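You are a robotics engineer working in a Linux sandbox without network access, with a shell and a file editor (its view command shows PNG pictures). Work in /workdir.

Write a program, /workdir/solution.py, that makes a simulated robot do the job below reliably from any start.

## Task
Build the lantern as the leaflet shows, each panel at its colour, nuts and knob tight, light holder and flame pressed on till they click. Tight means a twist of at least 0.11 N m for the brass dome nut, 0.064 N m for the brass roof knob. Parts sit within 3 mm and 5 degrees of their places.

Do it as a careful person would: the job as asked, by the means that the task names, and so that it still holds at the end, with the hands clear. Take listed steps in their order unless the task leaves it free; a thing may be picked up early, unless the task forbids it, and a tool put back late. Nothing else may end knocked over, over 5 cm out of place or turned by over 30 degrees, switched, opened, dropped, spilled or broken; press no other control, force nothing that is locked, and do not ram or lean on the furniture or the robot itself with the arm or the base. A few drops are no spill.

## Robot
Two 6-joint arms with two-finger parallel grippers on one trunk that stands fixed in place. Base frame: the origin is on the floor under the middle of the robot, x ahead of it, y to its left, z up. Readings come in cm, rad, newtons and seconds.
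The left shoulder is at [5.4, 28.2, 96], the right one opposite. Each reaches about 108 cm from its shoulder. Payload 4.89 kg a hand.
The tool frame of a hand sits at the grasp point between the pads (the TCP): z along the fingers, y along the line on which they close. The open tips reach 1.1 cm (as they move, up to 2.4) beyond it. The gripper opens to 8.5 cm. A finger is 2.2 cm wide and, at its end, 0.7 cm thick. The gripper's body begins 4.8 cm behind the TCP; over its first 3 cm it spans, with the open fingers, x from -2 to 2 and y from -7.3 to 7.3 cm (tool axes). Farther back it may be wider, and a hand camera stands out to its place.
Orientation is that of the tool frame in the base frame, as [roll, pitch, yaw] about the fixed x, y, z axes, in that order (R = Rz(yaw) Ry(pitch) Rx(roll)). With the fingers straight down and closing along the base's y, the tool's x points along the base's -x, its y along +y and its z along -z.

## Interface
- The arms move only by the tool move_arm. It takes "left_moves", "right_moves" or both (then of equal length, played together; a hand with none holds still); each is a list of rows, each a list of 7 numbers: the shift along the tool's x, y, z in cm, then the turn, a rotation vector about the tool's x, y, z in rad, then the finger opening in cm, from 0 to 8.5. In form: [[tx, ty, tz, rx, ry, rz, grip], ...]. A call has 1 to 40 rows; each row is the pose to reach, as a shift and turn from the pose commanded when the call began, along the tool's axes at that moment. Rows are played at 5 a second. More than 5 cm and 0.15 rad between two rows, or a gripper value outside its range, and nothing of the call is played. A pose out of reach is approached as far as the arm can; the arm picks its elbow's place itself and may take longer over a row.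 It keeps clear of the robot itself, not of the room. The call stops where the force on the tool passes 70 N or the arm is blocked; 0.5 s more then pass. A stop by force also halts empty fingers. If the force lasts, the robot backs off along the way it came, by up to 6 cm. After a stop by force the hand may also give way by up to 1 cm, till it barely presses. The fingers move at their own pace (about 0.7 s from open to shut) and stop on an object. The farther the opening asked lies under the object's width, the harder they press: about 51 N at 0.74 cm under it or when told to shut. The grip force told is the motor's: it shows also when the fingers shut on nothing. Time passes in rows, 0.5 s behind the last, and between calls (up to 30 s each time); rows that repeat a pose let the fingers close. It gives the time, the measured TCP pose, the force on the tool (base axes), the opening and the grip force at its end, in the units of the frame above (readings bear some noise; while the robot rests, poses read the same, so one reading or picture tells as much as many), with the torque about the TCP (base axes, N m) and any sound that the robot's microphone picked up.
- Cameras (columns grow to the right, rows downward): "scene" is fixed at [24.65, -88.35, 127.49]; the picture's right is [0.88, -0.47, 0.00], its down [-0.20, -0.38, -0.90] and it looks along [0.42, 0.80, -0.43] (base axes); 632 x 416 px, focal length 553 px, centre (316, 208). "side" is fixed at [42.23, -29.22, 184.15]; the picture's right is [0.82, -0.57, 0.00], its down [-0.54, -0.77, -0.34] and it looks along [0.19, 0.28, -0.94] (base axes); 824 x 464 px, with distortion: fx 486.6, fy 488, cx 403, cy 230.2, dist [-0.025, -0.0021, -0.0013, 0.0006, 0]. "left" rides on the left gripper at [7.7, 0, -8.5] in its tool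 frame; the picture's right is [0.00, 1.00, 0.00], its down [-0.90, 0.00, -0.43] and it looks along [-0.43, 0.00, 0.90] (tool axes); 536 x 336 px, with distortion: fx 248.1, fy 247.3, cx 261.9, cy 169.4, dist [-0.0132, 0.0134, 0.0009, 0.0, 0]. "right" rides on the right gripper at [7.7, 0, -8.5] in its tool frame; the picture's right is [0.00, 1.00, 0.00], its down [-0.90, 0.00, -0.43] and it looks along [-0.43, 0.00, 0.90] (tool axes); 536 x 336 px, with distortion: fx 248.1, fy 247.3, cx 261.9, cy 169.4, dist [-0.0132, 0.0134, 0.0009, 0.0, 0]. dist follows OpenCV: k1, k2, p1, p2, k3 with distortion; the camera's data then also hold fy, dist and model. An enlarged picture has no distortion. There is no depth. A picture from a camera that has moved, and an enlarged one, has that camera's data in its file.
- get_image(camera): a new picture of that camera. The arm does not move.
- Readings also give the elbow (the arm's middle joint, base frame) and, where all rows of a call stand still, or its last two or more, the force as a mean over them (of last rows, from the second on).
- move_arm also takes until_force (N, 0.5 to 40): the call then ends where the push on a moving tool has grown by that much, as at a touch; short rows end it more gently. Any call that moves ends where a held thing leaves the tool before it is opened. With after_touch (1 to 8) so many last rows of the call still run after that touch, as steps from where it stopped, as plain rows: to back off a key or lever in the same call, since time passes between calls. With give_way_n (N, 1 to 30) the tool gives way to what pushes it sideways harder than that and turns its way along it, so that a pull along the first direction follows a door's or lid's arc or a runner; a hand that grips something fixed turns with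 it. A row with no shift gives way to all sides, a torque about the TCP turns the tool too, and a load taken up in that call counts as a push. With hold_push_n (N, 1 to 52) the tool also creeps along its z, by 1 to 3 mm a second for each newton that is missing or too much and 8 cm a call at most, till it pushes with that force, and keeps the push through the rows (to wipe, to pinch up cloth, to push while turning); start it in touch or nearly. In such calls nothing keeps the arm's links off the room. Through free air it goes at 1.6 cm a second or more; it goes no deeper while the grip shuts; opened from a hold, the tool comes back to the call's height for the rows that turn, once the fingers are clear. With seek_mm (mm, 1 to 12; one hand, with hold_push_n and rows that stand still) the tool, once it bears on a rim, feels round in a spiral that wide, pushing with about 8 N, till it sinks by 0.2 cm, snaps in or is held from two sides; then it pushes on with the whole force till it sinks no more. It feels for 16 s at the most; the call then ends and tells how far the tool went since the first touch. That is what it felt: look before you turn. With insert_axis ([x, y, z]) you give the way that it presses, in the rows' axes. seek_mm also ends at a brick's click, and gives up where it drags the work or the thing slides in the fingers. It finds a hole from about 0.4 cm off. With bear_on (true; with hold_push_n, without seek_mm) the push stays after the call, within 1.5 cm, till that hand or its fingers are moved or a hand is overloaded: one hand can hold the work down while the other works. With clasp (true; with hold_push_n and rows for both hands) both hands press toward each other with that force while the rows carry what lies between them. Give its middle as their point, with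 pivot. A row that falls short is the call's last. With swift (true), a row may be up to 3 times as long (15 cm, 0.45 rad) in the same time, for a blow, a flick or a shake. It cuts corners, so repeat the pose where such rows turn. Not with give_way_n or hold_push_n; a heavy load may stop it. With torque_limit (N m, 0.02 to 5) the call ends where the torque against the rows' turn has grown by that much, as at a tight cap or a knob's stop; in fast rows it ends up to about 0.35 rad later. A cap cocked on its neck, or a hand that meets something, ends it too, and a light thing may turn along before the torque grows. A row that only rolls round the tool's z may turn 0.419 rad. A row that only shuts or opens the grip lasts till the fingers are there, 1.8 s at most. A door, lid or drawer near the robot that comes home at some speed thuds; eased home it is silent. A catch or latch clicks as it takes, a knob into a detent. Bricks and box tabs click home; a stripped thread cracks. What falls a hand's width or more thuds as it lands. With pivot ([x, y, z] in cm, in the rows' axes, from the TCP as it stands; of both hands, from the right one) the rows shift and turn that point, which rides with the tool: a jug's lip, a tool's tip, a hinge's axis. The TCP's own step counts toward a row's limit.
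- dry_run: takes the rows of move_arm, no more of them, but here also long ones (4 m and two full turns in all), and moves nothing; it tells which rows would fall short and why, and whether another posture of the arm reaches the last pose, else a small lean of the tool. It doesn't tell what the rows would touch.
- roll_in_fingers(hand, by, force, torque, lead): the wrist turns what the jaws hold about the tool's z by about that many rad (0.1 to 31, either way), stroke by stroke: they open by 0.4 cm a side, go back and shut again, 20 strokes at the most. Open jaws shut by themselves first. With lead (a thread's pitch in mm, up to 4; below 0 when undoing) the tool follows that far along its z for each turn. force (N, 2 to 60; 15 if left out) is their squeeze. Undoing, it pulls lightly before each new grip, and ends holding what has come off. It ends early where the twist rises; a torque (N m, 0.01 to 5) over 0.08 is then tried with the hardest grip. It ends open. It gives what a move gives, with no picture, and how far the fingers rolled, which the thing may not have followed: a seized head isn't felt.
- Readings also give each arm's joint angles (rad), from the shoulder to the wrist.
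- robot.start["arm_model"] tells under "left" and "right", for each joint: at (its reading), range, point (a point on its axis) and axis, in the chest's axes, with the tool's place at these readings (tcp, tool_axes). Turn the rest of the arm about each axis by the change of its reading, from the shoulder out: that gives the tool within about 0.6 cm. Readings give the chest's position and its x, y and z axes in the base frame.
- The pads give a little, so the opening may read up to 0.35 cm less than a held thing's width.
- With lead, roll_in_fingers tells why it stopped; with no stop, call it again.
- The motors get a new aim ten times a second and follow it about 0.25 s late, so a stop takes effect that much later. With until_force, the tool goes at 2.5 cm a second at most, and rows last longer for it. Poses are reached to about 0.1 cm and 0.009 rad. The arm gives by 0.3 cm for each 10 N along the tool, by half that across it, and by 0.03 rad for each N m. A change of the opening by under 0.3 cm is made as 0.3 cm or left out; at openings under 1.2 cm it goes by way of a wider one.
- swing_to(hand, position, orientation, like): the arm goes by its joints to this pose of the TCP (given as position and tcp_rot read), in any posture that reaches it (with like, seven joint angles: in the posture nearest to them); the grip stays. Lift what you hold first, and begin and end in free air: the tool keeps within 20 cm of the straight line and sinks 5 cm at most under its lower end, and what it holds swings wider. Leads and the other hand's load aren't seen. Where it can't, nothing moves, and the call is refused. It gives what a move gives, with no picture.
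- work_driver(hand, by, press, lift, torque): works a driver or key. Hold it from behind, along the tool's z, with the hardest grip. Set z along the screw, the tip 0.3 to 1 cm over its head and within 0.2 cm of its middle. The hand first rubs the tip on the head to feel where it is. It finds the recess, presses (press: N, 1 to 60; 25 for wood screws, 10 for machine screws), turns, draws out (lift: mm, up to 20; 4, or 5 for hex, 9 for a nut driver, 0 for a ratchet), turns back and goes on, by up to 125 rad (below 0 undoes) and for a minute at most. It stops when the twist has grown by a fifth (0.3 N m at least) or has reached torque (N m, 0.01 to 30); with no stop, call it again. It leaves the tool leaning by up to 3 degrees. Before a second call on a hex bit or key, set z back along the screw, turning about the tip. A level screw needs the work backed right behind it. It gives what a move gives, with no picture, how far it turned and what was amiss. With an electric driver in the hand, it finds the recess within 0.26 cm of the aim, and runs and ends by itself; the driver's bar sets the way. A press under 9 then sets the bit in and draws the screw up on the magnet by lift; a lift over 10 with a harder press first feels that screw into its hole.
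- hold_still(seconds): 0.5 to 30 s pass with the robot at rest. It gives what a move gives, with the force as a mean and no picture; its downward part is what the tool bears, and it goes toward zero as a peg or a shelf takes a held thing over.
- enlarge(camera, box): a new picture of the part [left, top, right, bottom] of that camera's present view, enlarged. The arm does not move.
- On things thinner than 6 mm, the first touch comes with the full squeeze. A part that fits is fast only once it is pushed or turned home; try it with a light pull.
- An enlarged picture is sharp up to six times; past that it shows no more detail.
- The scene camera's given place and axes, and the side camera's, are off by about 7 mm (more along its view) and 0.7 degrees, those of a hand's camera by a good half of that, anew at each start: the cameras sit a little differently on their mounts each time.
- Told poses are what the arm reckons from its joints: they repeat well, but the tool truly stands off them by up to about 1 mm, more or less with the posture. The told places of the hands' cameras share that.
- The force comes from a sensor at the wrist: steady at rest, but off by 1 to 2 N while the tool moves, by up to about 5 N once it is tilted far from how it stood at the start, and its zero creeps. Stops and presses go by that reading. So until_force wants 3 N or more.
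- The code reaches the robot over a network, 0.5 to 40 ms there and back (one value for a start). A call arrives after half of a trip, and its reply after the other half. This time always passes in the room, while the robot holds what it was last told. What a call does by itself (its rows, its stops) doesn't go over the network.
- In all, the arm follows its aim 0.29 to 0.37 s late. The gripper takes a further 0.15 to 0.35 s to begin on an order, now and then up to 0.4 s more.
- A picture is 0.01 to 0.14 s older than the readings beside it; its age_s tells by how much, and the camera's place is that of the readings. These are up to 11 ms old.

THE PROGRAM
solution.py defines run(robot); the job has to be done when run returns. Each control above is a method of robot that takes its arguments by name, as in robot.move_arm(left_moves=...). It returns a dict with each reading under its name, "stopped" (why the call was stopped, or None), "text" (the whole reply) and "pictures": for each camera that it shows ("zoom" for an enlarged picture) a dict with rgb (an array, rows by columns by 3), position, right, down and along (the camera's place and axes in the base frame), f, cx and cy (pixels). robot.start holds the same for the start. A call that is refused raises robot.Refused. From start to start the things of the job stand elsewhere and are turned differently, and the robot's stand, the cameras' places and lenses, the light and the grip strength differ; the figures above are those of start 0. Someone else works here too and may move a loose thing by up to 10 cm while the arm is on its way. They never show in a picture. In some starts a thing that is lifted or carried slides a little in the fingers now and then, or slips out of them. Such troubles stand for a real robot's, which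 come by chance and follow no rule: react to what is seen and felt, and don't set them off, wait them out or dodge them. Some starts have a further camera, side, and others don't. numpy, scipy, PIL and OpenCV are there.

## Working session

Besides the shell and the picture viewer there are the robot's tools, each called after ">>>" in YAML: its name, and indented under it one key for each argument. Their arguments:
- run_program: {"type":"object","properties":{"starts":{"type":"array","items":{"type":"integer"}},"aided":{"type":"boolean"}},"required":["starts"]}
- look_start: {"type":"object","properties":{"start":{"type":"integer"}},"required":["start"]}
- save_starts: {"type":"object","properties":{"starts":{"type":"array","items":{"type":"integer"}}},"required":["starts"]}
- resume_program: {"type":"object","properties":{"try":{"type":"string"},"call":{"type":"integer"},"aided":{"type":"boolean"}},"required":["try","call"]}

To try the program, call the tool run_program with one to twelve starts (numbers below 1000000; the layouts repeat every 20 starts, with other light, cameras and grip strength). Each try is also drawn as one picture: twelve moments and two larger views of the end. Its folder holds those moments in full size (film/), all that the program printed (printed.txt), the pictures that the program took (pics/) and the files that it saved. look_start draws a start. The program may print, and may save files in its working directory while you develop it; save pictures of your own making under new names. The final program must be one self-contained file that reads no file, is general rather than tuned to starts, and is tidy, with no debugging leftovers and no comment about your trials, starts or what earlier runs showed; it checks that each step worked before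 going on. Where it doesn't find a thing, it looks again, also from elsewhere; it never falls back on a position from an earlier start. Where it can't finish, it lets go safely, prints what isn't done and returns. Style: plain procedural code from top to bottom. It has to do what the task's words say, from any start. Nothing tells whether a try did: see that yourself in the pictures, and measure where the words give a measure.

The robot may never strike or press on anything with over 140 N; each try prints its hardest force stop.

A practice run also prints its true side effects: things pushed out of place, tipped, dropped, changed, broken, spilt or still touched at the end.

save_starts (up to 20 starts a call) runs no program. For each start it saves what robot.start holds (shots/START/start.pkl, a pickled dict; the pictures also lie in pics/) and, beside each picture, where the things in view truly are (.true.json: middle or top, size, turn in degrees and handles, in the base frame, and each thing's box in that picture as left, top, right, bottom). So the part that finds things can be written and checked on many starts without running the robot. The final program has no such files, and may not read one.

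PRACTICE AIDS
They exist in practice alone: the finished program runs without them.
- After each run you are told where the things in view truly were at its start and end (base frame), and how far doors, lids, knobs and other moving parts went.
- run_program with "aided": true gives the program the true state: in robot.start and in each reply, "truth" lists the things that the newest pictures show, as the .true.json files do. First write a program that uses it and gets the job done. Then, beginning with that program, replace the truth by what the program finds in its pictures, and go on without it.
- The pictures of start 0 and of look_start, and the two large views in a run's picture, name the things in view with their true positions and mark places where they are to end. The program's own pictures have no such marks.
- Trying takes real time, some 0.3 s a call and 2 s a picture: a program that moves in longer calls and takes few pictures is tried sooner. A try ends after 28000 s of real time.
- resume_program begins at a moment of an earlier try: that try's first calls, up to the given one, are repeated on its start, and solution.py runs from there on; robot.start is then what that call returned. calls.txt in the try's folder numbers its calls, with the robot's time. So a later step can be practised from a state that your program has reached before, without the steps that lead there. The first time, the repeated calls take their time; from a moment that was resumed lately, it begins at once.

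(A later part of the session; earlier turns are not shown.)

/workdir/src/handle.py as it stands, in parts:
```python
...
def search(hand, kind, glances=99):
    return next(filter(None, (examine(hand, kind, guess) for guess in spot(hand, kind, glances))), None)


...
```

```bash
cd /workdir && cat dev/wrap.py dev/m3.py dev/clear.py dev/x1.py dev/lib.py dev/ed.py; ls
```

```text
# ==== dev instrumentation
import pickle, traceback, time, re, base64, zlib
import sys
LAST=[]; LOG=[]; CALLS=[0]; KEEP=[]
np.set_printoptions(suppress=True,linewidth=220,precision=2)
def L(*a): LOG.append('%4d %6.1f '%(CALLS[0],S.get('now',{}).get('time',0))+' '.join(str(x) for x in a))
class Spy:
    def __init__(s,r): s.r=r; s.start=r.start; s.Refused=r.Refused; s.truth={}
    def __getattr__(s,n):
        f=getattr(s.r,n)
        def g(**k):
            CALLS[0]+=1; rep=f(**k)
            if 'truth' in rep: s.last=rep['truth']
            if n not in('enlarge',):
                opt={a:b for a,b in k.items() if not a.endswith('_moves')}
                h='left' if 'left_moves' in k or k.get('hand')=='left' else 'right'
                if 'time' in rep: S['now']=rep
                extra=[l for l in rep['text'].split('\n') if not re.match(r'(left|right)(_| joints allow)|time|chest|camera|picture',l) and l.strip()]
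                if opt or extra or rep.get('stopped'):
                    L('  ',n[:4],h[0],opt,np.array(rep.get(h+'_position',0)),'F',np.array(rep.get(h+'_force',0)).round(1),'w',rep.get(h+'_gripper_width'),'|',re.sub(r' \(\w+ hand\): the force on the tool changed.*?tool got',' TOUCH',' '.join(extra))[:400])
            return rep
        return g
def _overlay(view,model,T):
    im=np.ascontiguousarray(view['rgb'].clip(0,255).astype('u1'))
    hands=[apply(inv(T),c) for c in view.get('fingers',[])]
    for name,pieces,covers in model:
        P,N=outline(view,pieces,covers+hands,T,7)
        for u in to_pixels(view,apply(T,P)): cv2.circle(im,(int(round(u[0]*16)),int(round(u[1]*16))),12,(0,255,255),-1,cv2.LINE_AA,4)
    return im
_fit=fit; NF=[0]
def fit(model,place,spread,views,*a,**k):
    x,share=_fit(model,place,spread,views,*a,**k); NF[0]+=1
    kind=next((n for n,m in MODELS.items() if m[0][1] is model[0][1]),'x')
    LAST[:]=['#%d %s n%d sh %.2f'%(NF[0],kind,len(views),share)]
    if sys._getframe(1).f_code.co_name not in('measure',): L('  fit',LAST[0],np.round(x,2).tolist())
    cv2.imwrite('f%03d_%s.jpg'%(NF[0],kind),np.hstack([_overlay(v,model,place(x,v))[:330] for v in views[-3:]])[:,:,::-1])
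    return x,share
def _pose(T): return '%s yaw %.1f tilt %.1f'%(T[:3,3],np.degrees(bearing(T[:3,0])),np.degrees(np.arccos(np.clip(T[2,2],-1,1))))
def _near(kind,T):
    l=[t for t in getattr(S['robot'],'last',[]) if isinstance(t,dict) and {'light':'tea light'}.get(kind,kind) in t['name']] if 'last' in S['robot'].__dict__ else []
    if not l: return ''
    m=middle(kind,T); t=min(l,key=lambda t:norm(vec(*t['centre'])-m))
    return 'TRUE %s z%s y%s t%s'%(t['centre'][:2],t['foot_top_z'][0],t['yaw'],t.get('tilt',''))
_measure=measure
def measure(kind,*a,**k):
    share,T=_measure(kind,*a,**k); L('  meas',LAST[0],_pose(T),_near(kind,T)); return share,T
_agree=agreement
def agreement(*a):
    r=_agree(*a); LOG[-1]+=' ag %.2f'%r; return r
_detect=detect
def detect(view,kind,*a,**k):
    r=_detect(view,kind,*a,**k)
    if sys._getframe(2).f_code.co_name!='survey' and sys._getframe(1).f_code.co_name!='survey': L('  detect',kind,' '.join('%.2f(%.0f,%.0f)%s'%(s,*middle(kind,T)[:2],'L'*int(T[2,2]<.5)) for s,T in r[:5]))
    return r
def _traced(n):
    f=globals()[n]
    def g(*a,**k):
        L(n,*[x for x in a if isinstance(x,(str,int))])
        try: r=f(*a,**k)
        except Trouble as e: L('!!',n,e); raise
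        if isinstance(r,np.ndarray) and r.shape==(4,4): L('  ->',n,_pose(r))
        elif isinstance(r,(bool,np.bool_,float)): L('  ->',n,round(float(r),2))
        return r
    globals()[n]=g
for _n in list(globals()):
    if _n.startswith('put_') or _n in('calibrate','take','set_down','square_posts','press','free_place','check_hold','find_lantern','hand_over','draw_near','hover','enter','seat','screw_on','locate','is_there','seems_unmoved','back_off','get_bearings'): _traced(_n)
_play=play; RES=[]
def play(hand,poses,**o):
    a=S['aim',hand]; r=_play(hand,poses,**o); n=tcp(hand)
    RES.append('%4d %s n%-2d move %s err mm %s rot mrad %s F %s w %.2f %.0fN %s'%(CALLS[0],hand[0],len(poses),poses[-1][:3,3]-a[:3,3],10*(n[:3,3]-poses[-1][:3,3]),(1000*rotvec(n[:3,:3]@poses[-1][:3,:3].T)).round(),force(hand).round(1),opening(hand),S['now'][hand+'_gripper_force'],o or ''))
    return r
def checkpoint(name):
    L('CHECKPOINT',name)
    pickle.dump({k:v for k,v in S.items() if k not in('robot','now')}|{'calls':CALLS[0]},open('ck_%s.pkl'%name,'wb'))
def restore(robot,blob):
    S.clear(); S.update(pickle.loads(zlib.decompress(base64.b64decode(blob)))); CALLS[0]=S.pop('calls'); S['robot']=robot; S['now']=robot.start
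def run(robot):
    t0=time.time()
    try: main(Spy(robot))
    except Exception as e:
        L(traceback.format_exc()); print('FAILED',traceback.format_exc()[-200:])
    print('calls',CALLS[0],'cpu %.0f'%time.process_time(),'real %.0f'%(time.time()-t0))
    open('res.txt','w').write('\n'.join(RES)+'\n')
    open('log.txt','w').write('\n'.join(LOG)+'\n')

NAMES='prep holder near light flame post0 post1 post2 post3 green pink yellow blue square frame nut0 nut1 nut2 nut3 roof knob'.split()
def job(first,last='knob'):
    for name,(_,step,*a) in list(zip(NAMES,JOB))[NAMES.index(first):NAMES.index(last)+1]:
        try: persist(globals()[step.__name__],*a)
        except Trouble as e:
            print('GAVE UP',name,e); L('GAVE UP',name,e)
            if name not in('flame','light','nut0','nut1','nut2','nut3','green','pink','yellow','blue','square'): break
            try: persist(stand_clear)
            except Trouble: break
        checkpoint(name)
    persist(stand_clear)
def main(robot):
    begin(robot); S.update(built=[], done=[], roof=[], pins=[])
    job('prep')

def tr(name):
    return next(({k:t[k] for k in('centre','yaw','tilt','foot_top_z')} for t in S['robot'].last if name in t['name']),None)
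def quick_start(robot):
    begin(robot); S.update(built=[], done=[], roof=[], pins=[]); robot.last=robot.start['truth']
    b=tr('base'); S['base']=frame(vec(*b['centre'][:2],TABLE),rz(np.radians(b['yaw']+90))); S['leaflet']=S['base'][:3,3]+(14.5,0,0)
    posts=[t for t in robot.last if 'post' in t['name']]
    park('right'); calibrate('left','post')
    for k,t in enumerate(posts):
        T=frame(vec(*t['centre'][:2],TRAY),rz(wrap(np.radians(t['yaw']),QUARTER))); G=T@tips_at(9*UP,0,0,2.2)
        S['pins'].append(apply(T,box(.4,.4,(0,0))))
        try:
            travel('left',G,grip=4.0); close_on('left','post',T,G)
            travel('left',frame(S['base'][:3,3]+(19,46-5*k,.5))@inv(T)@G); lower('left',1.0); let_go('left')
        except Trouble as e: L('!!',e)
    return b

def flat_pose(colour,near):
    RESTS[colour]=[frame(R=rz(a))@frame((0,0,.15),rot([0,QUARTER,0])) for a in np.arange(12)*np.pi/12]
    p=vec(near[0],near[1],TABLE)
    views=look_twice('left',p,[(p,10.5)])
    ms=match(views[-1],colour,rests_at(colour,p),6)
    share,T=measure(colour,max(ms,key=lambda m:m[0])[1],views,ASKEW,(1.2,)+COARSE)
    c=middle(colour,T); w=T[:3,1]*np.sign(T[1,1]); L('FLAT',c,'width dir %.1f'%np.degrees(bearing(w)),'normal',T[:3,0])
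    return c,bearing(w)
def fingerA(p,ahead,tilt,w):
    R=rz(ahead-QUARTER)@rot([tilt,0,0])@down((0,0,0))[:3,:3]
    return frame(p,R)@frame((0,w/2,-tip_reach(w)))
def st(tag): L(tag,tcp('left')[:3,3],'F',force('left').round(1),'w',opening('left'),S['now']['left_gripper_force'])
def pop(c,ah,top):
    d=level(ah); a=vec(*c[:2],TABLE)-d*4.3
    travel('left',fingerA(a-.5*d+2*UP,ah,.07,8.5),grip=8.5)
    lower('left',2.6,3.0,.15); z=apply(tcp('left'),(0,-4.25,tip_reach(8.5)))[2]; st('touch %.2f'%z)
    a[2]=z+.06
    go('left',fingerA(a-.5*d,ah,.07,8.5)); go('left',fingerA(a+.2*d,ah,.07,8.5),step=.1); st('pushed')
    go('left',fingerA(a+.2*d+.1*UP,ah,0.025,8.5),turn=.01); st('level')
    play('left',[fingerA(a+.2*d-.05*UP,ah,t,8.5) for t in (.02,.015,.01,.005,0,0)]); st('level2')
    for f in (10,20,30,45)[:top]:
        play('left',[S['aim','left']]*8,hold_push_n=f); st('press %d'%f); L('  rot',rotvec(tcp('left')[:3,:3]@fingerA(a,ah,0,8.5)[:3,:3].T))
    look('left',c,7); ease('left'); st('eased')
    set_fingers('left',8.2); st('closed')
    go('left',raised(S['aim','left'],1.0)); st('lifted'); look('left',c,7); L('TRUE',tr('green'))
    lower('left',1.0); set_fingers('left',8.5); go('left',fingerA(a+2*UP,ah,0.0,8.5)); look('left',c,7); L('TRUE',tr('green'))
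def corner(c,ah):
    d,e=level(ah),level(ah+QUARTER); k=vec(*c[:2],TABLE)-d*4.3+e*5.95; inward=unit(d-e)
    yaw=wrap(bearing(inward),np.pi)
    G=tips_at(k+inward*2.6,yaw,0,7.5)
    travel('left',raised(G,2),grip=8.5); lower('left',2.6,3.0,.15); go('left',raised(S['aim','left'],1.05))
    for w in (6.5,5.5,4.5,3.5,2.5): set_fingers('left',w); st('corner %.1f'%w)
    look('left',c,7); go('left',raised(S['aim','left'],1.0)); look('left',c,7); L('TRUE',tr('green')); lower('left',1.0);
    go('left',raised(S['aim','left'],1.2),grip=8.5)
def drag(c,ah,goal,ah2):
    G=tips_at(vec(*c[:2],TABLE+.3),ah,0,6)
    travel('left',raised(G,2),grip=6.0); lower('left',2.6,3.0,.15); A=S['aim','left']
    B=down(vec(*goal[:2],A[2,3]),ah2)
    play('left',[A]*3+between('left',A,B,.4,.04)+[B]*2,hold_push_n=6); st('dragged'); L('  goal',goal,np.degrees(ah2))
    ease('left'); go('left',raised(S['aim','left'],2))
def tipup(c,ah,pre):
    d=level(ah); a=vec(*c[:2],TABLE)-d*4.3; w=4.5; t=.12; P=(0,-w/2,tip_reach(w))
    travel('left',fingerA(a-.6*d+2*UP,ah,t,w),grip=w)
    lower('left',2.6,3.0,.15); z=apply(tcp('left'),P)[2]; st('touch %.2f'%z); a[2]=z+.05
    go('left',fingerA(a-.6*d,ah,t,w))
    r=play('left',[fingerA(a+s*d,ah,t,w) for s in np.arange(-.4,7.4,.2)],until_force=4); st('shoved')
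    a=apply(tcp('left'),P); look('left',a+4*d,7); L('TRUE',tr('green'))
    def arc(al): return fingerA(a+d*(8.6*(1-np.cos(al))-.3*np.sin(al)+pre)+UP*8.6*np.sin(al),ah,t*(1-al),w)
    for k in range(4):
        play('left',[arc(al) for al in np.linspace(k*.23,k*.23+.23,7)]); st('arc %d'%k); look('left',a+6*d+3*UP,7); L('TRUE',tr('green'))
    top=apply(tcp('left'),P); end=vec(*(a+d*8.1)[:2],a[2]+6.3)
    play('left',[fingerA(top+(end-top)*s,ah,0,w) for s in np.linspace(.1,1,14)],until_force=12); st('erect'); look('left',end,7); L('TRUE',tr('green'))
    for w2 in (3.5,2.5,1.5):
        S['grip','left']=w2; play('left',[fingerA(end,ah,0,w2)]*3)
    S['grip','left']=0; play('left',[fingerA(end,ah,0,.3)]*4); st('closed')
    go('left',raised(S['aim','left'],4)); look('left',end,7); L('TRUE',tr('green')); st('lifted')
def main(robot):
    b=quick_start(robot)
    v=int(b['centre'][0]*10+.5)%3; L('variant',v)
    T,views=locate('left','green'); take('left','green',facing_robot(T),views)
    P=frame(S['base'][:3,3]+(-9,13.5,1.0),rot([0,.3,0])@rz(np.pi))
    travel('left',P@inv(S['held','left'][1])); lower('left',1.5); let_go('left',3); go('left',S['aim','left']@frame((0,0,-7)))
    c=P[:3,3]+(6,0,0)
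    for f in (lambda c,ah:pop(c,ah,4),corner,lambda c,ah:drag(c,ah,S['base'][:3,3]+(-6,13,0),QUARTER+.15),lambda c,ah:tipup(c,ah,(.08,.16,.25)[v])):
        try:
            c,ah=flat_pose('green',c); f(c,ah)
        except (Trouble,robot.Refused) as e: L('!!',e); S['aim','left']=tcp('left')
import json,glob,os,pickle,sys
from scipy.optimize import least_squares
for _f in os.environ.get('PARTS','core motion vision parts detect').split():
    exec(open(f'/workdir/src/{_f}.py').read())
np.set_printoptions(suppress=True,linewidth=180,precision=3)
for c in ('left','right','scene','side'): S['fix',c]=np.eye(4); S['grey',c]=np.float32([4.9,-.04,.01])
exec(open('/workdir/dev/picmap.py').read())
def load(run,n,cam):
    f=picfile(run,n) if run>'006' else glob.glob(f'/workdir/runs/{run}*/pics/{n:03d}_*.png')[0]
    p=json.load(open(f[:-4]+'.json')); p['rgb']=cv2.imread(f)[:,:,::-1].copy()
    return as_view(cam,p)
def draw(view,model,T,up=1):
    im=np.ascontiguousarray(cv2.resize(view['rgb'],None,fx=up,fy=up,interpolation=cv2.INTER_CUBIC).clip(0,255).astype('u1'))
    hands=[apply(inv(T),c) for c in view.get('fingers',[])]
    for name,pieces,covers in model:
        P,N=outline(view,pieces,covers+hands,T)
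        for u in (to_pixels(view,apply(T,P))+.5)*up-.5:
            cv2.circle(im,(int(round(u[0]*16)),int(round(u[1]*16))),10,(0,255,255),-1,cv2.LINE_AA,4)
    return im
def sheet(ims,out='/tmp/a.png',cols=3):
    H=max(i.shape[0] for i in ims);W=max(i.shape[1] for i in ims)
    M=np.zeros((H*((len(ims)+cols-1)//cols),W*cols,3),'u1')
    for k,i in enumerate(ims): M[k//cols*H:k//cols*H+i.shape[0],k%cols*W:k%cols*W+i.shape[1]]=i
    cv2.imwrite(out,M[:,:,::-1])
def geofit(build,g0,views,place,gs,reaches=(.25,.15,.1,.06,.05)):
    """joint fit of geometry and pose: build(g)->model, place(g,view)->T"""
    g=np.array(g0,float); g0=g.copy()
    for reach in reaches:
        obs=[]
        for v in views:
            T=place(g,v)
            for k,(name,pieces,covers) in enumerate(build(g)):
                P,N=outline(v,pieces,covers,T)
                if len(P)<3: continue
                q=apply(T,P);uv=to_pixels(v,q);sc=v['f']/np.median(q[:,2])
                o,s=edge_offsets(v,name,uv,N,max(3,reach*sc)); m=s>0.04
                obs.append((v,k,(uv+N*o[:,None])[m],sc))
        def res(g):
            M=build(g); out=[]
            for v,k,e,sc in obs:
                T=place(g,v); d=[]
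                for p in M[k][1]:
                    uv=to_pixels(v,apply(T,p)); pg=uv[hull(uv)]; ed=np.roll(pg,-1,0)-pg
                    n=np.c_[ed[:,1],-ed[:,0]]/(np.linalg.norm(ed,axis=1)[:,None]+1e-9)
                    d.append((e@n.T-(pg*n).sum(1)).max(1))
                out.append(np.min(d,0)/sc/0.02)
            return np.concatenate(out+[(g-g0)/gs])
        r=least_squares(res,g,loss='cauchy',f_scale=max(.5,reach/.1),diff_step=None,max_nfev=15); g=r.x
    print('inl',np.mean(np.abs(r.fun)<1.25).round(2),'med',(np.median(np.abs(r.fun))*.2).round(3),'mm')
    return g
def views(run,s):
    V=pickle.load(open(glob.glob(f'/workdir/runs/{run}_start{s}/views.pkl')[0],'rb'))
    for k,l in V.items():
        if k!='truth':
            for v in l: v['rgb']=v['rgb'].astype('f4')
    if 'survey' in V: S['grey','right']=table_grey(V['survey']); S['grey','left']=table_grey(V['lsurvey'])
    return V
def true(V,n,k=None):
    l=[frame([*t['centre'][:2],t['foot_top_z'][0]],rz(np.radians(t['yaw']+90))) for t in V['truth'] if n in t['name']]
    return l if k is None else l[k]
def ck(run,name='prep'):
    S.update(pickle.load(open(glob.glob(f'/workdir/runs/{run}*/ck_{name}.pkl')[0],'rb')))
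def lv(run,n,cam='right',w=8.5):
    v=load(run,n,cam); v['tool']=v['told']@inv(S['mount',cam])
    v['fingers']=[apply(inv(eye(v))@v['tool'],p) for p in finger_shapes(w)]; return v
def crop(im,c,r,out=400):
    return cv2.warpAffine(im,np.array([[out/2/r,0,out/2-c[0]*out/2/r],[0,out/2/r,out/2-c[1]*out/2/r]]),(out,out),flags=cv2.INTER_CUBIC)
def sub(f,a,b,n=1):
    p='/workdir/'+(f if '/' in f else 'src/%s.py'%f); s=open(p).read()
    assert s.count(a)>=1,('missing',f,a[:70])
    assert n==0 or s.count(a)==n,('count',s.count(a),a[:70])
    open(p,'w').write(s.replace(a,b))
def redo(f,start,end,b):
    p='/workdir/'+(f if '/' in f else 'src/%s.py'%f); s=open(p).read()
    i=s.index(start); j=s.index(end,i+1) if end else len(s)
    open(p,'w').write(s[:i]+b+s[j:])
__pycache__
build.sh
dev
lg.py
mont.py
pics
resume.py
runs
shots
show.py
smoke.py
solution.py
src
start0
tab.py
tab.txt
```

View /tmp/a.png

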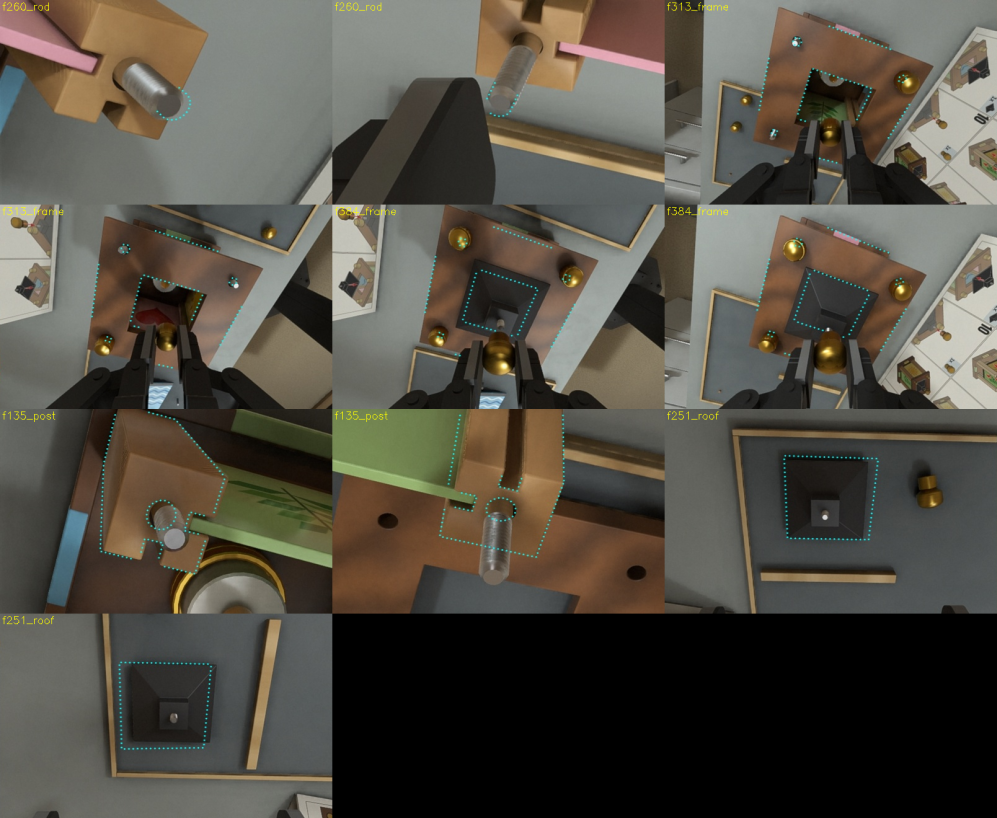

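```bash
cd /workdir && cat lg.py smoke.py resume.py show.py; ls runs; python3 lg.py 015 | cut -c1-170 | head -120; nproc
```

```text
"""lg.py RUN [from to] [pattern]: condensed log"""
import sys,glob,re
for d in sorted(glob.glob('/workdir/runs/'+sys.argv[1]+'*'),key=lambda d:int(d.split('start')[-1])):
    if '_' in sys.argv[1] and not d.endswith(sys.argv[1]): continue
    try: L=open(d+'/log.txt').read().split('\n')
    except: continue
    if len(sys.argv)>3:
        for l in L:
            m=re.match(r' *(\d+) +[\d.]+ ',l)
            if m and int(sys.argv[2])<=int(m[1])<=int(sys.argv[3]) and (re.search(sys.argv[4],l) if len(sys.argv)>4 else not re.search(r' fit #|check_hold (right|left)$| (hover|sight|enter|seat|seems_unmoved|press|find_lantern)$| is_there \w+$',l)):
                l=re.sub(r' +',' ',l).replace("{'until_force': ",'{u').replace('stopped in row ','s').replace('[ ','[').replace(' ]',']')
                print(l[:230])
    else:
        ck=[l for l in L if 'CHECKPOINT' in l]
        print(d.split('/')[-1],'last:',re.sub(' +',' ',ck[-1]) if ck else None)
        seen=set()
        for l in L:
            if '!!' in l or 'Error' in l or 'GAVE' in l:
                k=(l.split()[0],l.split('!!')[-1].split(' ',2)[-1])
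                if k not in seen: seen.add(k); print('    ',re.sub(' +',' ',l)[:150])
"""runs solution.py on a mock robot to catch plain programming errors; smoke.py [trouble rate] [seeds]"""
import sys,os,pickle,random,inspect,numpy as np,io,contextlib
from scipy.spatial.transform import Rotation
rate=float(sys.argv[1]) if len(sys.argv)>1 else 0; seeds=int(sys.argv[2]) if len(sys.argv)>2 else 1
src=open('/workdir/solution.py').read(); os.makedirs('/tmp/smoke',exist_ok=True); os.chdir('/tmp/smoke')
hit=set()
def tracer(fr,ev,arg):
    if fr.f_code.co_filename!='solution.py' or fr.f_code.co_name in FAST: return None
    def loc(fr,ev,arg):
        hit.add(fr.f_lineno); return loc
    return loc
FAST={'vec','norm','unit','wrap','rot','rotvec','rz','frame','inv','apply','bearing','level','posture','<genexpr>','<lambda>','reachable','hand_room','down','middle','corners_of','pieces_of','tips_at','tip_reach','sample','raised','shifted'}
def callers(): 
    f=sys._getframe(); out=[]
    while f: out.append(f); f=f.f_back
    return out
for seed in range(seeds):
    rnd=random.Random(seed); G={}; exec(compile(src,'solution.py','exec'),G); S=G['S']
    frame,apply,rz,vec=G['frame'],G['apply'],G['rz'],G['vec']
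    start=pickle.load(open('/workdir/shots/0/start.pkl','rb')); B=vec(74+8*(seed%2),-12,74)
    start['truth']=[dict(name='lantern base',centre=[*B[:2],81.9],yaw=-90,tilt=0,foot_top_z=[74,89.7])]
    class Fake:
        class Refused(Exception): pass
        def __init__(s):
            s.start=start; s.T={h:frame(start[h+'_position'],Rotation.from_euler('xyz',start[h+'_tcp_rot']).as_matrix()) for h in('left','right')}
            s.w={'left':8.5,'right':8.5}; s.hold={'left':0,'right':0}; s.t=0
        def rep(s,stopped=None,text=''):
            s.t+=1; r={'time':s.t,'stopped':stopped,'text':text,'pictures':{}}
            for h,T in s.T.items():
                r.update({h+'_position':list(T[:3,3]),h+'_tcp_rot':list(Rotation.from_matrix(T[:3,:3]).as_euler('xyz')),h+'_gripper_width':s.w[h],h+'_force':[0,0,0],h+'_gripper_force':0,h+'_wrist_torque':[0,0,0]})
            return r
        def move_arm(s,**k):
            stop=None; fs=callers(); names=[f.f_code.co_name for f in fs]
            for h in('left','right'):
                rows=k.get(h+'_moves')
                if not rows: continue
                assert 1<=len(rows)<=40 and all(type(x) is float for r in rows for x in r),rows
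                prev=np.zeros(7)
                for r in np.array(rows):
                    assert np.linalg.norm(r[:3]-prev[:3])<=5 and (Rotation.from_rotvec(r[3:6]).inv()*Rotation.from_rotvec(prev[3:6])).magnitude()<=.1501 and 0<=r[6]<=8.5,(r,prev); prev=r
                r=np.array(rows[-1])
                if 'until_force' in k and 'lower' in names:
                    up=fs[names.index('lower')+1]; n=up.f_code.co_name
                    if n in('set_down','press') or n=='seat' and 'twist' in up.f_locals or rnd.random()<rate*3:
                        stop='touch'; r[:3]*=max(0,1-.6/max(np.linalg.norm(r[:3]),.6))
                s.T[h]=s.T[h]@frame(r[:3],G['rot'](r[3:6]))
                if 'close_on' in names and fs[names.index('close_on')].f_locals['hand']==h: s.hold[h]=G['GRIPS'][fs[names.index('close_on')].f_locals['kind']][0]
                if r[6]>s.hold[h]+.1: s.hold[h]=0
                if s.hold[h] and S['held',h] and rnd.random()<rate: s.hold[h]=0; stop='the held thing left the tool'
                s.w[h]=max(r[6],s.hold[h])
            return s.rep(stop,'heard: snap' if k.get('hold_push_n',0)>20 else '')
        def roll_in_fingers(s,**k):
            s.hold['right']=0; s.w['right']=2.6
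            return s.rep(None if rnd.random()<.4 else 'the twist at the wrist rose to the torque asked for')
        def hold_still(s,**k): return s.rep()
        def enlarge(s,camera,box):
            assert 0<=box[0]<box[2]<=536 and 0<=box[1]<box[3]<=336,box
            r=s.rep(); E=s.T[camera]@S['mount',camera]
            r['pictures']['zoom']=dict(rgb=np.full((84,134,3),120,'u1'),position=E[:3,3],right=E[:3,0],down=E[:3,1],along=E[:3,2],f=62,cx=67,cy=42); return r
    def fit(model,place,spread,views,reaches=None,x=None):
        for v in views:
            T=place(np.zeros(len(spread)),v); G['outline'](v,model[0][1],model[0][2],T)
        return np.zeros(len(spread)),(.9 if rnd.random()>rate else .1)
    AT={'base':(0,0),'holder':(-6,-16),'light':(-5,-25),'flame':(0,-32),'post':(-10,25),'frame':(7,-21),'roof':(7,-36),'nut':(-11,-21),'knob':(-6,-40),'green':(-12,41),'pink':(-5,41),'yellow':(2,41),'blue':(8,41)}
    def detect(view,kind,centre,radius):
        p=B+(*AT[kind],0 if kind=='base' else .6)
        if kind=='post' and rnd.random()<.4: p=p+(0,12,0)
        return [(.8,G['rests_at'](kind,p)[0])] if rnd.random()>rate else []
    def match(view,kind,rests,half): return [(.8,rests[0])]
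    def agreement(kind,T,views):
        fs=callers(); want=next(f for f in fs if f.f_code.co_name=='examine').f_locals['kind']
        return .7*(kind==want)+rnd.random()*.1+.07*(T[2,2]>.5)*(1 if kind in('flame','knob','nut') else 3)
    for n,f in dict(fit=fit,detect=detect,match=match,agreement=agreement).items():
        G[{'fit':'_fit','detect':'_detect','agreement':'_agree'}.get(n,n) if '_fit' in G else n]=f
    if '_fit' in G: G['cv2'].imwrite=lambda *a:0
    sys.settrace(tracer)
    try: G['run'](Fake())
    finally: sys.settrace(None)
    if '_fit' in G and 'Traceback' in open('log.txt').read(): print(open('log.txt').read()[-900:])
L=src.split('\n'); a=next(i for i,l in enumerate(L) if 'getting about' in l); b=next((i for i,l in enumerate(L) if 'dev instrumentation' in l),len(L))
import dis,types
lines=set()
def walk(c):
    if c.co_name not in FAST and c.co_name!='<module>': lines.update(l for _,_,l in c.co_lines() if l and l!=c.co_firstlineno)
    if c.co_name not in FAST:
        for k in c.co_consts:
            if isinstance(k,types.CodeType): walk(k)
walk(compile(src,'solution.py','exec'))
for i in sorted(lines-hit):
    if a<i<=b and 'raise Trouble' not in L[i-1]: print('not run',i,L[i-1].strip()[:90])
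"""resume.py RUN_startK checkpoint 'python code' -> builds solution.py that restores the checkpoint; prints the call number"""
import sys,glob,zlib,base64,pickle,subprocess
d=glob.glob('/workdir/runs/'+sys.argv[1]+'*')[0]
raw=open(f'{d}/ck_{sys.argv[2]}.pkl','rb').read(); S=pickle.loads(raw)
for h in('left','right'):
    v=S['lens',h]; S['lens',h]={k:(x[:,:,:1].astype('u1')*0 if k=='rgb' else x) for k,x in v.items()}
blob=base64.b64encode(zlib.compress(pickle.dumps(S))).decode()
open('/tmp/resume_main.py','w').write(open('/workdir/dev/m3.py').read()+"\n\ndef main(robot):\n    restore(robot,'%s')\n"%blob+''.join('    '+l+'\n' for l in sys.argv[3].split('\n')))
subprocess.run(['/workdir/build.sh','/tmp/resume_main.py']); print('try',d.split('/')[-1],'call',S['calls'])
"""show.py run fit# ... : overlays of these fits -> /tmp/a.png"""
import sys,glob,cv2,numpy as np,os
exec(open('/workdir/dev/picmap.py').read())
d=glob.glob('/workdir/runs/'+sys.argv[1]+'*')[0]; T=[]
for a in sys.argv[2:]:
    if a[0]=='p': f=picfile(sys.argv[1],int(a[1:]))
    else: f=glob.glob(d+'/f%03d_*.jpg'%int(a))[0]
    im=cv2.imread(f)
    for k in range(max(1,im.shape[1]//530)):
        t=np.zeros((330,536,3),'u1'); c=im[:330,k*(im.shape[1]//max(1,im.shape[1]//530)):][:,:536]; t[:c.shape[0],:c.shape[1]]=c
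        cv2.putText(t,os.path.basename(f)[:-4],(3,16),0,.55,(0,255,255),1); T.append(t)
C=min(3,len(T)); T+=[T[0]*0]*(-len(T)%C)
M=np.vstack([np.hstack(T[i:i+C]) for i in range(0,len(T),C)]); s=float(os.environ.get('Z',.8))
cv2.imwrite('/tmp/a.png',cv2.resize(M,None,fx=s,fy=s,interpolation=cv2.INTER_AREA))
002_start0
003_start0
004_start0
005_start0
006_start0
006_start1
006_start11
006_start13
006_start17
006_start6
007_start0
008_start0
009_start0
010_start0
011_start0
011_start3
011_start5
012_start5
013_start0
013_start1
013_start11
013_start19
013_start2
013_start6
014_start0
014_start1
014_start11
014_start13
014_start19
014_start2
014_start3
014_start4
014_start5
014_start6
015_start0
015_start1
015_start11
015_start13
015_start19
015_start2
015_start3
015_start6
016_start13
016_start4
016_start6
017_start10
017_start13
017_start4
015_start0 last:  872 2017.5 CHECKPOINT nut3
      547 900.4 !! put_panel the post on the lantern is not to be seen
      761 1532.8 !! take the nut is no longer where it was seen
      889 2044.5 !! take the roof slipped out of the fingers
      918 2089.2 !! take the fingers did not close on the roof
      947 2133.7 !! take the fingers did not close on the roof
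      976 2177.8 !! take the fingers did not close on the roof
     1005 2222.2 !! take the fingers did not close on the roof
     1034 2266.5 !! take the fingers did not close on the roof
     1034 2266.5 GAVE UP roof the fingers did not close on the roof
015_start1 last:  312 538.8 CHECKPOINT post1
      69 124.8 !! press the load slipped out of the fingers
      200 351.4 !! put_flame the flame does not click home
      323 561.5 !! take the post lies where the hand cannot take it
      342 596.5 !! take the post lies where the hand cannot take it
      361 631.2 !! take the post lies where the hand cannot take it
      380 665.9 !! take the post lies where the hand cannot take it
      399 700.5 !! take the post lies where the hand cannot take it
      418 735.5 !! take the post lies where the hand cannot take it
      418 735.5 GAVE UP post2 the post lies where the hand cannot take it
015_start2 last:  357 606.1 CHECKPOINT post2
      70 117.4 !! press the load slipped out of the fingers
      102 171.9 !! take the light is no longer where it was seen
      213 357.7 !! put_flame the flame does not click home
      404 681.4 !! check_hold the post does not sit in the fingers as it should
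      416 701.0 !! put_post the rod on the lantern is not to be seen
      438 746.9 !! put_post the rod on the lantern is not to be seen
      458 783.0 !! put_post the rod on the lantern is not to be seen
      478 819.9 !! put_post the rod on the lantern is not to be seen
      498 855.5 !! put_post the rod on the lantern is not to be seen
      498 855.5 GAVE UP post3 the rod on the lantern is not to be seen
      500 856.6 !! check_hold the post does not sit in the fingers as it should
      516 883.7 !! check_hold the post does not sit in the fingers as it should
      524 895.1 !! check_hold the post does not sit in the fingers as it should
      532 904.8 !! check_hold the post does not sit in the fingers as it should
      540 914.4 !! check_hold the post does not sit in the fingers as it should
      548 924.2 !! check_hold the post does not sit in the fingers as it should
015_start3 last: 2008 3799.2 CHECKPOINT knob
      235 346.2 !! enter the flame does not go in
      336 469.8 !! enter the flame does not go in
      629 951.3 !! put_panel the green panel does not sit at its place
      666 1005.5 !! locate the green is not to be found
      702 1057.3 !! locate the green is not to be found
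      738 1108.7 !! locate the green is not to be found
      774 1160.0 !! locate the green is not to be found
      810 1211.4 !! locate the green is not to be found
      810 1211.4 GAVE UP green the green is not to be found
      893 1354.8 !! hand_over the yellow slipped out of the fingers
     1005 1533.9 !! locate the yellow is not to be found
     1109 1697.0 !! locate the yellow is not to be found
     1217 1865.9 !! locate the yellow is not to be found
     1317 2022.3 !! locate the yellow is not to be found
     1417 2178.1 !! locate the yellow is not to be found
     1417 2178.1 GAVE UP yellow the yellow is not to be found
     1586 2415.8 !! take the frame slipped out of the fingers
     1622 2463.7 !! take the frame slipped out of the fingers
     1899 3480.0 !! set_down the knob slipped out of the fingers
     1933 3533.1 !! free_place the knob slipped out of the fingers
015_start6 last: 1082 2528.3 CHECKPOINT knob
      75 131.9 !! press the load slipped out of the fingers
     1027 2380.3 !! screw_on the knob does not go tight
     1055 2466.1 !! locate the base is not to be found
015_start11 last: 1504 3024.8 CHECKPOINT roof
      71 121.2 !! press the load slipped out of the fingers
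      147 242.8 !! take the flame slipped out of the fingers
      612 1026.1 !! enter the yellow does not go in
      675 1126.9 !! hand_over the blue slipped out of the fingers
      775 1288.5 !! locate the blue is not to be found
      871 1443.3 !! locate the blue is not to be found
      967 1598.0 !! locate the blue is not to be found
     1071 1765.2 !! locate the blue is not to be found
     1167 1918.2 !! locate the blue is not to be found
     1167 1918.2 GAVE UP blue the blue is not to be found
     1223 1982.9 !! put_frame the rod on the lantern is not to be seen
     1340 2309.3 !! hover the lantern has been moved
     1553 3108.3 !! hover the lantern has been moved
     1582 3277.8 !! screw_on the knob does not go tight
     1610 3340.3 !! locate the base is not to be found
     1684 3471.6 !! screw_on the knob is not to be found
     1753 3589.5 !! screw_on the knob is not to be found
     1822 3707.3 !! screw_on the knob is not to be found
     1822 3707.3 GAVE UP knob the knob is not to be found
015_start13 last: 1384 2816.4 CHECKPOINT knob
      164 246.9 !! take something is in the way of the fingers at the flame
      207 315.5 !! take the fingers did not close on the flame
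      754 1180.5 !! enter the yellow does not go in
     1072 1600.6 !! enter the frame does not go in
015_start19 last:  355 585.7 CHECKPOINT post1
      77 129.6 !! press the load slipped out of the fingers
      298 488.6 !! free_place the post slipped out of the fingers
      411 681.2 !! seat the post slipped out of the fingers
      493 807.1 !! seat the post does not go down to its place
      506 827.3 !! put_post the rod on the lantern is not to be seen
      518 844.8 !! put_post the rod on the lantern is not to be seen
      530 862.4 !! put_post the rod on the lantern is not to be seen
      542 879.9 !! put_post the rod on the lantern is not to be seen
      542 879.9 GAVE UP post2 the rod on the lantern is not to be seen
2
```

```bash
cd /workdir && ls runs/015_start3 | grep -v '^f[0-9]\|^ck_'; ls runs/015_start3/film; python3 - <<'E'
import cv2,numpy as np
a=cv2.imread('/workdir/start0/pics/000_side.png'); b=cv2.imread('/workdir/start0/pics/000_scene.png')
b=cv2.resize(b,None,fx=a.shape[0]/b.shape[0],fy=a.shape[0]/b.shape[0])
cv2.imwrite('/tmp/a.png',np.hstack([a,b]))
E
python3 lg.py 015_start3 190 236 | cut -c1-150 | head -70
```

```text
calls.txt
film
film.png
log.txt
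pics
printed.txt
res.txt
solution.py
00_0s.png
01_85s.png
02_179s.png
03_346s.png
04_661s.png
05_911s.png
06_1250s.png
07_1717s.png
08_2349s.png
09_2775s.png
10_3328s.png
11_3804s.png
 191 293.2 move r {u3.0} [70.64 -22.44 82.] F [-0.3 -0.1 -0.3] w 1.33 | s7 TOUCH
 198 301.2 move r {u3.0} [70.86 -22.39 82.06] F [0. -0.3 0.6] w 1.33 | s7 TOUCH
 202 306.0 move r {u3.0} [70.79 -22.14 82.08] F [0. -0.6 0.3] w 1.33 | s6 TOUCH
 205 309.9 move r {u3.0} [70.61 -22.04 82.07] F [-0.1 -0.4 0.2] w 1.33 | s7 TOUCH
 210 315.9 move r {u3.0} [70.45 -22.05 82.07] F [0. -0.5 0.3] w 1.33 | s7 TOUCH
 216 322.8 move r {u3.0} [70.28 -22.19 82.06] F [0.3 -0.3 0.2] w 1.33 | s7 TOUCH
 219 326.6 move r {u3.0} [70.22 -22.38 82.07] F [0. -0.6 0.1] w 1.33 | s7 TOUCH
 223 331.6 move r {u3.0} [70.29 -22.5 82.08] F [0.4 -0.4 -0.3] w 1.33 | s7 TOUCH
 227 336.4 move r {u3.0} [70.45 -22.69 82.08] F [-0.1 -0.4 0.4] w 1.33 | s7 TOUCH
 231 341.3 move r {u3.0} [70.65 -22.64 82.07] F [-0.4 -0.3 0.1] w 1.33 | s7 TOUCH
 234 345.2 move r {u3.0} [70.78 -22.55 82.07] F [-0.2 -0.6 0.3] w 1.33 | s7 TOUCH
 235 346.2 !! enter the flame does not go in
 235 346.2 !! put_flame the flame does not go in
 235 346.2 back_off
```

View /tmp/a.png

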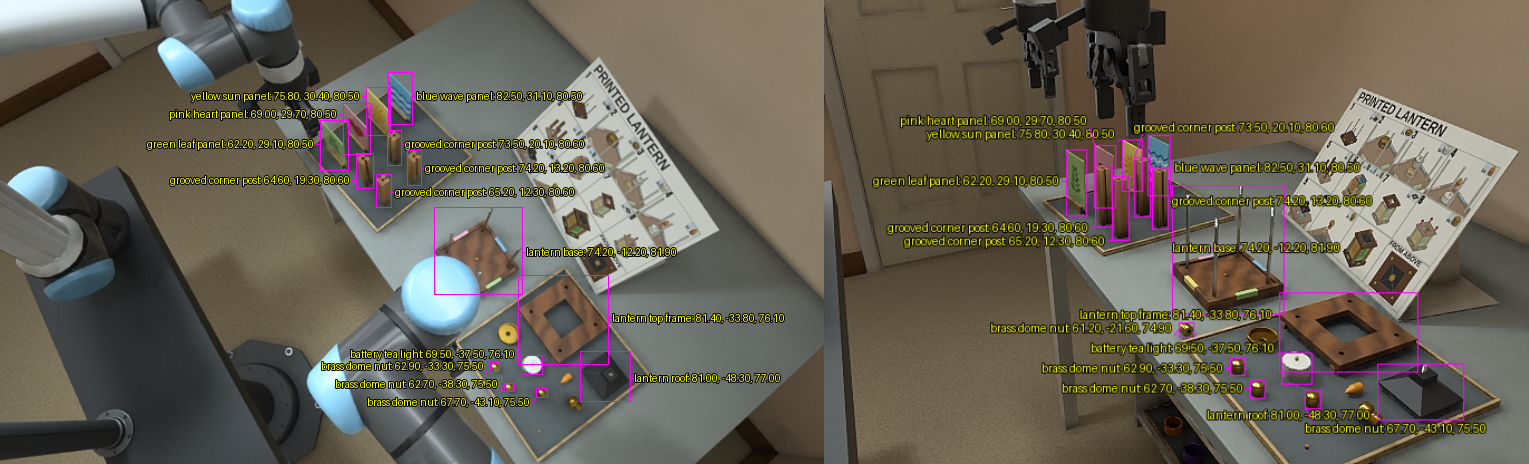

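```bash
cd /workdir && for s in 0 1 2 3 6 11 13 19; do echo "== $s"; python3 - $s <<'E'
import sys,re
L=open('/workdir/runs/015_start%s/log.txt'%sys.argv[1]).read().split('\n')
on=False; cur=''; out=[]
for l in L:
    m=re.search(r' (put_\w+|screw_on \w+)',l)
    if m and '!!' not in l: cur=m[1][4:]
    if re.search(r'\d enter$',l): on=True; n=[]; continue
    if on:
        m=re.search(r'\[ *([-\d.]+) +([-\d.]+) +([-\d.]+) *\] F',l)
        if m: n.append((float(m[3]),'TOUCH' in l))
        else:
            on=False; out.append('%s:%d%s'%(cur,sum(t for _,t in n),'!'*('!!' in l)))
print(' '.join(out))
E
done; python3 lg.py 015_start3 150 186 'meas|fit|hover|hold' | cut -c1-150; python3 lg.py 015_start3 336 400 | grep -v "check_hold" | cut -c1-150 | tail -32
```

```text
== 0
holder:1 light:1 flame:1 post:0 post:0 post:0 post:0 panel:0 panel:0 panel:0 panel:0 frame:0
== 1
holder:1 light:1 flame:1 post:0 post:0
== 2
holder:1 light:1 flame:1 post:0 post:0 post:0
== 3
holder:1 light:1 flame:17! flame:17! flame:1 post:0 post:0 post:0 post:0 panel:0 panel:0 panel:0 frame:0 roof:0
== 6
holder:1 light:1 flame:1 post:0 post:0 post:0 post:0 panel:0 panel:0 panel:0 panel:0 frame:0 roof:4
== 11
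holder:1 light:1 flame:1 post:4 post:0 post:0 post:0 panel:0 panel:0 panel:7! panel:0 frame:0 roof:4
== 13
holder:1 light:5 flame:1 post:0 post:3 post:0 post:0 panel:0 panel:3 panel:7! panel:3 panel:3 frame:17! frame:0 roof:0
== 19
holder:1 light:0 flame:1 post:4 post:0 post:0 post:0
 150 243.2 fit #49 flame n1 sh 0.78 [-0.03, 0.05, -0.01, 0.0, -0.0, 0.0]
 150 243.2 -> check_hold [-0.05 0.05 2.67] yaw 120.0 tilt 179.8
 154 249.4 meas #50 base n1 sh 0.82 [70.57 -22.22 74.06] yaw 14.7 tilt 0.1 TRUE [70.7, -22.2] z74.0 y-75.0 t0
 154 249.4 check_hold right
 155 249.4 fit #51 flame n1 sh 0.53 [-0.0, 0.01, -0.0, 0.0, -0.0, 0.0]
 155 249.4 fit #52 flame n1 sh 0.48 [-0.01, 0.01, 0.04, -0.0, -0.03, -0.0]
 155 249.4 fit #53 flame n1 sh 0.48 [-0.01, 0.01, 0.04, -0.0, -0.03, -0.0]
 155 249.4 fit #54 flame n1 sh 0.48 [-0.01, 0.01, 0.04, -0.0, -0.03, -0.0]
 155 249.4 fit #55 flame n1 sh 0.49 [-0.01, 0.01, 0.04, 0.0, -0.03, -0.0]
 155 249.4 fit #56 flame n1 sh 0.48 [-0.01, 0.01, 0.04, -0.0, -0.03, -0.0]
 155 249.4 fit #57 flame n1 sh 0.48 [-0.01, 0.01, 0.04, 0.0, -0.03, -0.0]
 155 249.4 -> check_hold [-0.06 0.06 2.67] yaw 120.0 tilt 180.0
 157 251.6 -> hover [70.54 -22.35 82.5] yaw -165.1 tilt 180.0
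 336 469.8 !! enter the flame does not go in
 336 469.8 !! put_flame the flame does not go in
 336 469.8 back_off
 344 482.5 meas #75 base n2 sh 0.82 [70.58 -22.24 74.04] yaw 14.7 tilt 0.1 TRUE [70.7, -22.2] z74.0 y-75.0 t0
 344 482.5 -> find_lantern 0.02
 344 482.5 put_flame
 349 489.6 meas #76 light n2 sh 0.74 [70.53 -22.24 76.38] yaw 14.6 tilt 0.0 TRUE [70.6, -22.3] z76.3 y-76.0 t0
 349 489.6 -> is_there 0.0
 353 494.2 meas #84 base n1 sh 0.85 [70.63 -22.19 74.08] yaw 14.8 tilt 0.1 TRUE [70.7, -22.2] z74.0 y-75.0 t0
 353 494.2 -> seems_unmoved 1.0
 356 496.3 move r {u4.0} [70.51 -22.27 82.45] F [-0.3 -0.7 -0.8] w 1.33 | 
 356 496.3 -> hover [70.49 -22.32 82.5] yaw -165.4 tilt 179.8
 359 500.5 move r {u3.0} [70.54 -22.28 81.6] F [0.3 -0.9 -0.5] w 1.33 | 
 360 501.7 move r {u4.0} [70.54 -22.27 81.49] F [0.1 -0.8 0.2] w 1.33 | s3 TOUCH
 366 511.8 move r {u5.0} [70.43 -21.83 83.71] F [0.3 -0.7 -1.] w 0.0 | heard: snap s17 TOUCH
 367 512.8 -> press 0.05
 367 512.8 CHECKPOINT flame
 367 512.8 put_post
 367 512.8 -> is_there 0.0
 373 523.1 meas #92 rod n2 sh 0.74 [74.21 -16.14 89.72] yaw 14.7 tilt 0.0 
 375 525.9 detect post 0.45(61,2) 0.43(61,9) 0.43(69,8) 0.42(69,1) 0.42(65,-22)
 379 537.4 meas #93 post n2 sh 0.87 [60.15 1.6 74.66] yaw 177.0 tilt 0.2 TRUE [60.2, 1.6] z74.6 y-4.0 t0 ag 0.63
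 379 537.4 take right post
 382 541.6 meas #94 post n1 sh 0.95 [60.12 1.58 74.63] yaw 86.7 tilt 0.1 TRUE [60.2, 1.6] z74.6 y-4.0 t0
 382 541.6 meas #95 post n4 sh 0.88 [60.13 1.6 74.56] yaw 86.1 tilt 0.2 TRUE [60.2, 1.6] z74.6 y-4.0 t0
 383 544.7 move r {u3.0} [60.09 1.58 85.94] F [0.5 -1. -0.5] w 3.85 | 
 389 554.3 meas #103 base n1 sh 0.85 [70.55 -22.27 74.07] yaw 14.8 tilt 0.0 TRUE [70.7, -22.2] z74.0 y-75.0 t0
 389 554.3 -> seems_unmoved 1.0
 392 556.5 move r {u4.0} [74.14 -16.14 101.53] F [0.3 -1.2 -1.1] w 2.2 | 
 392 556.5 -> hover [74.18 -16.05 101.49] yaw 104.8 tilt 179.9
 398 564.3 move r {u3.0} [74.23 -16.01 100.34] F [0.6 -0.9 -1.6] w 2.2 | 
 399 570.1 move r {u8.0} [74.22 -16.05 88.72] F [-0.2 -0.9 -1.3] w 2.2 | 
```

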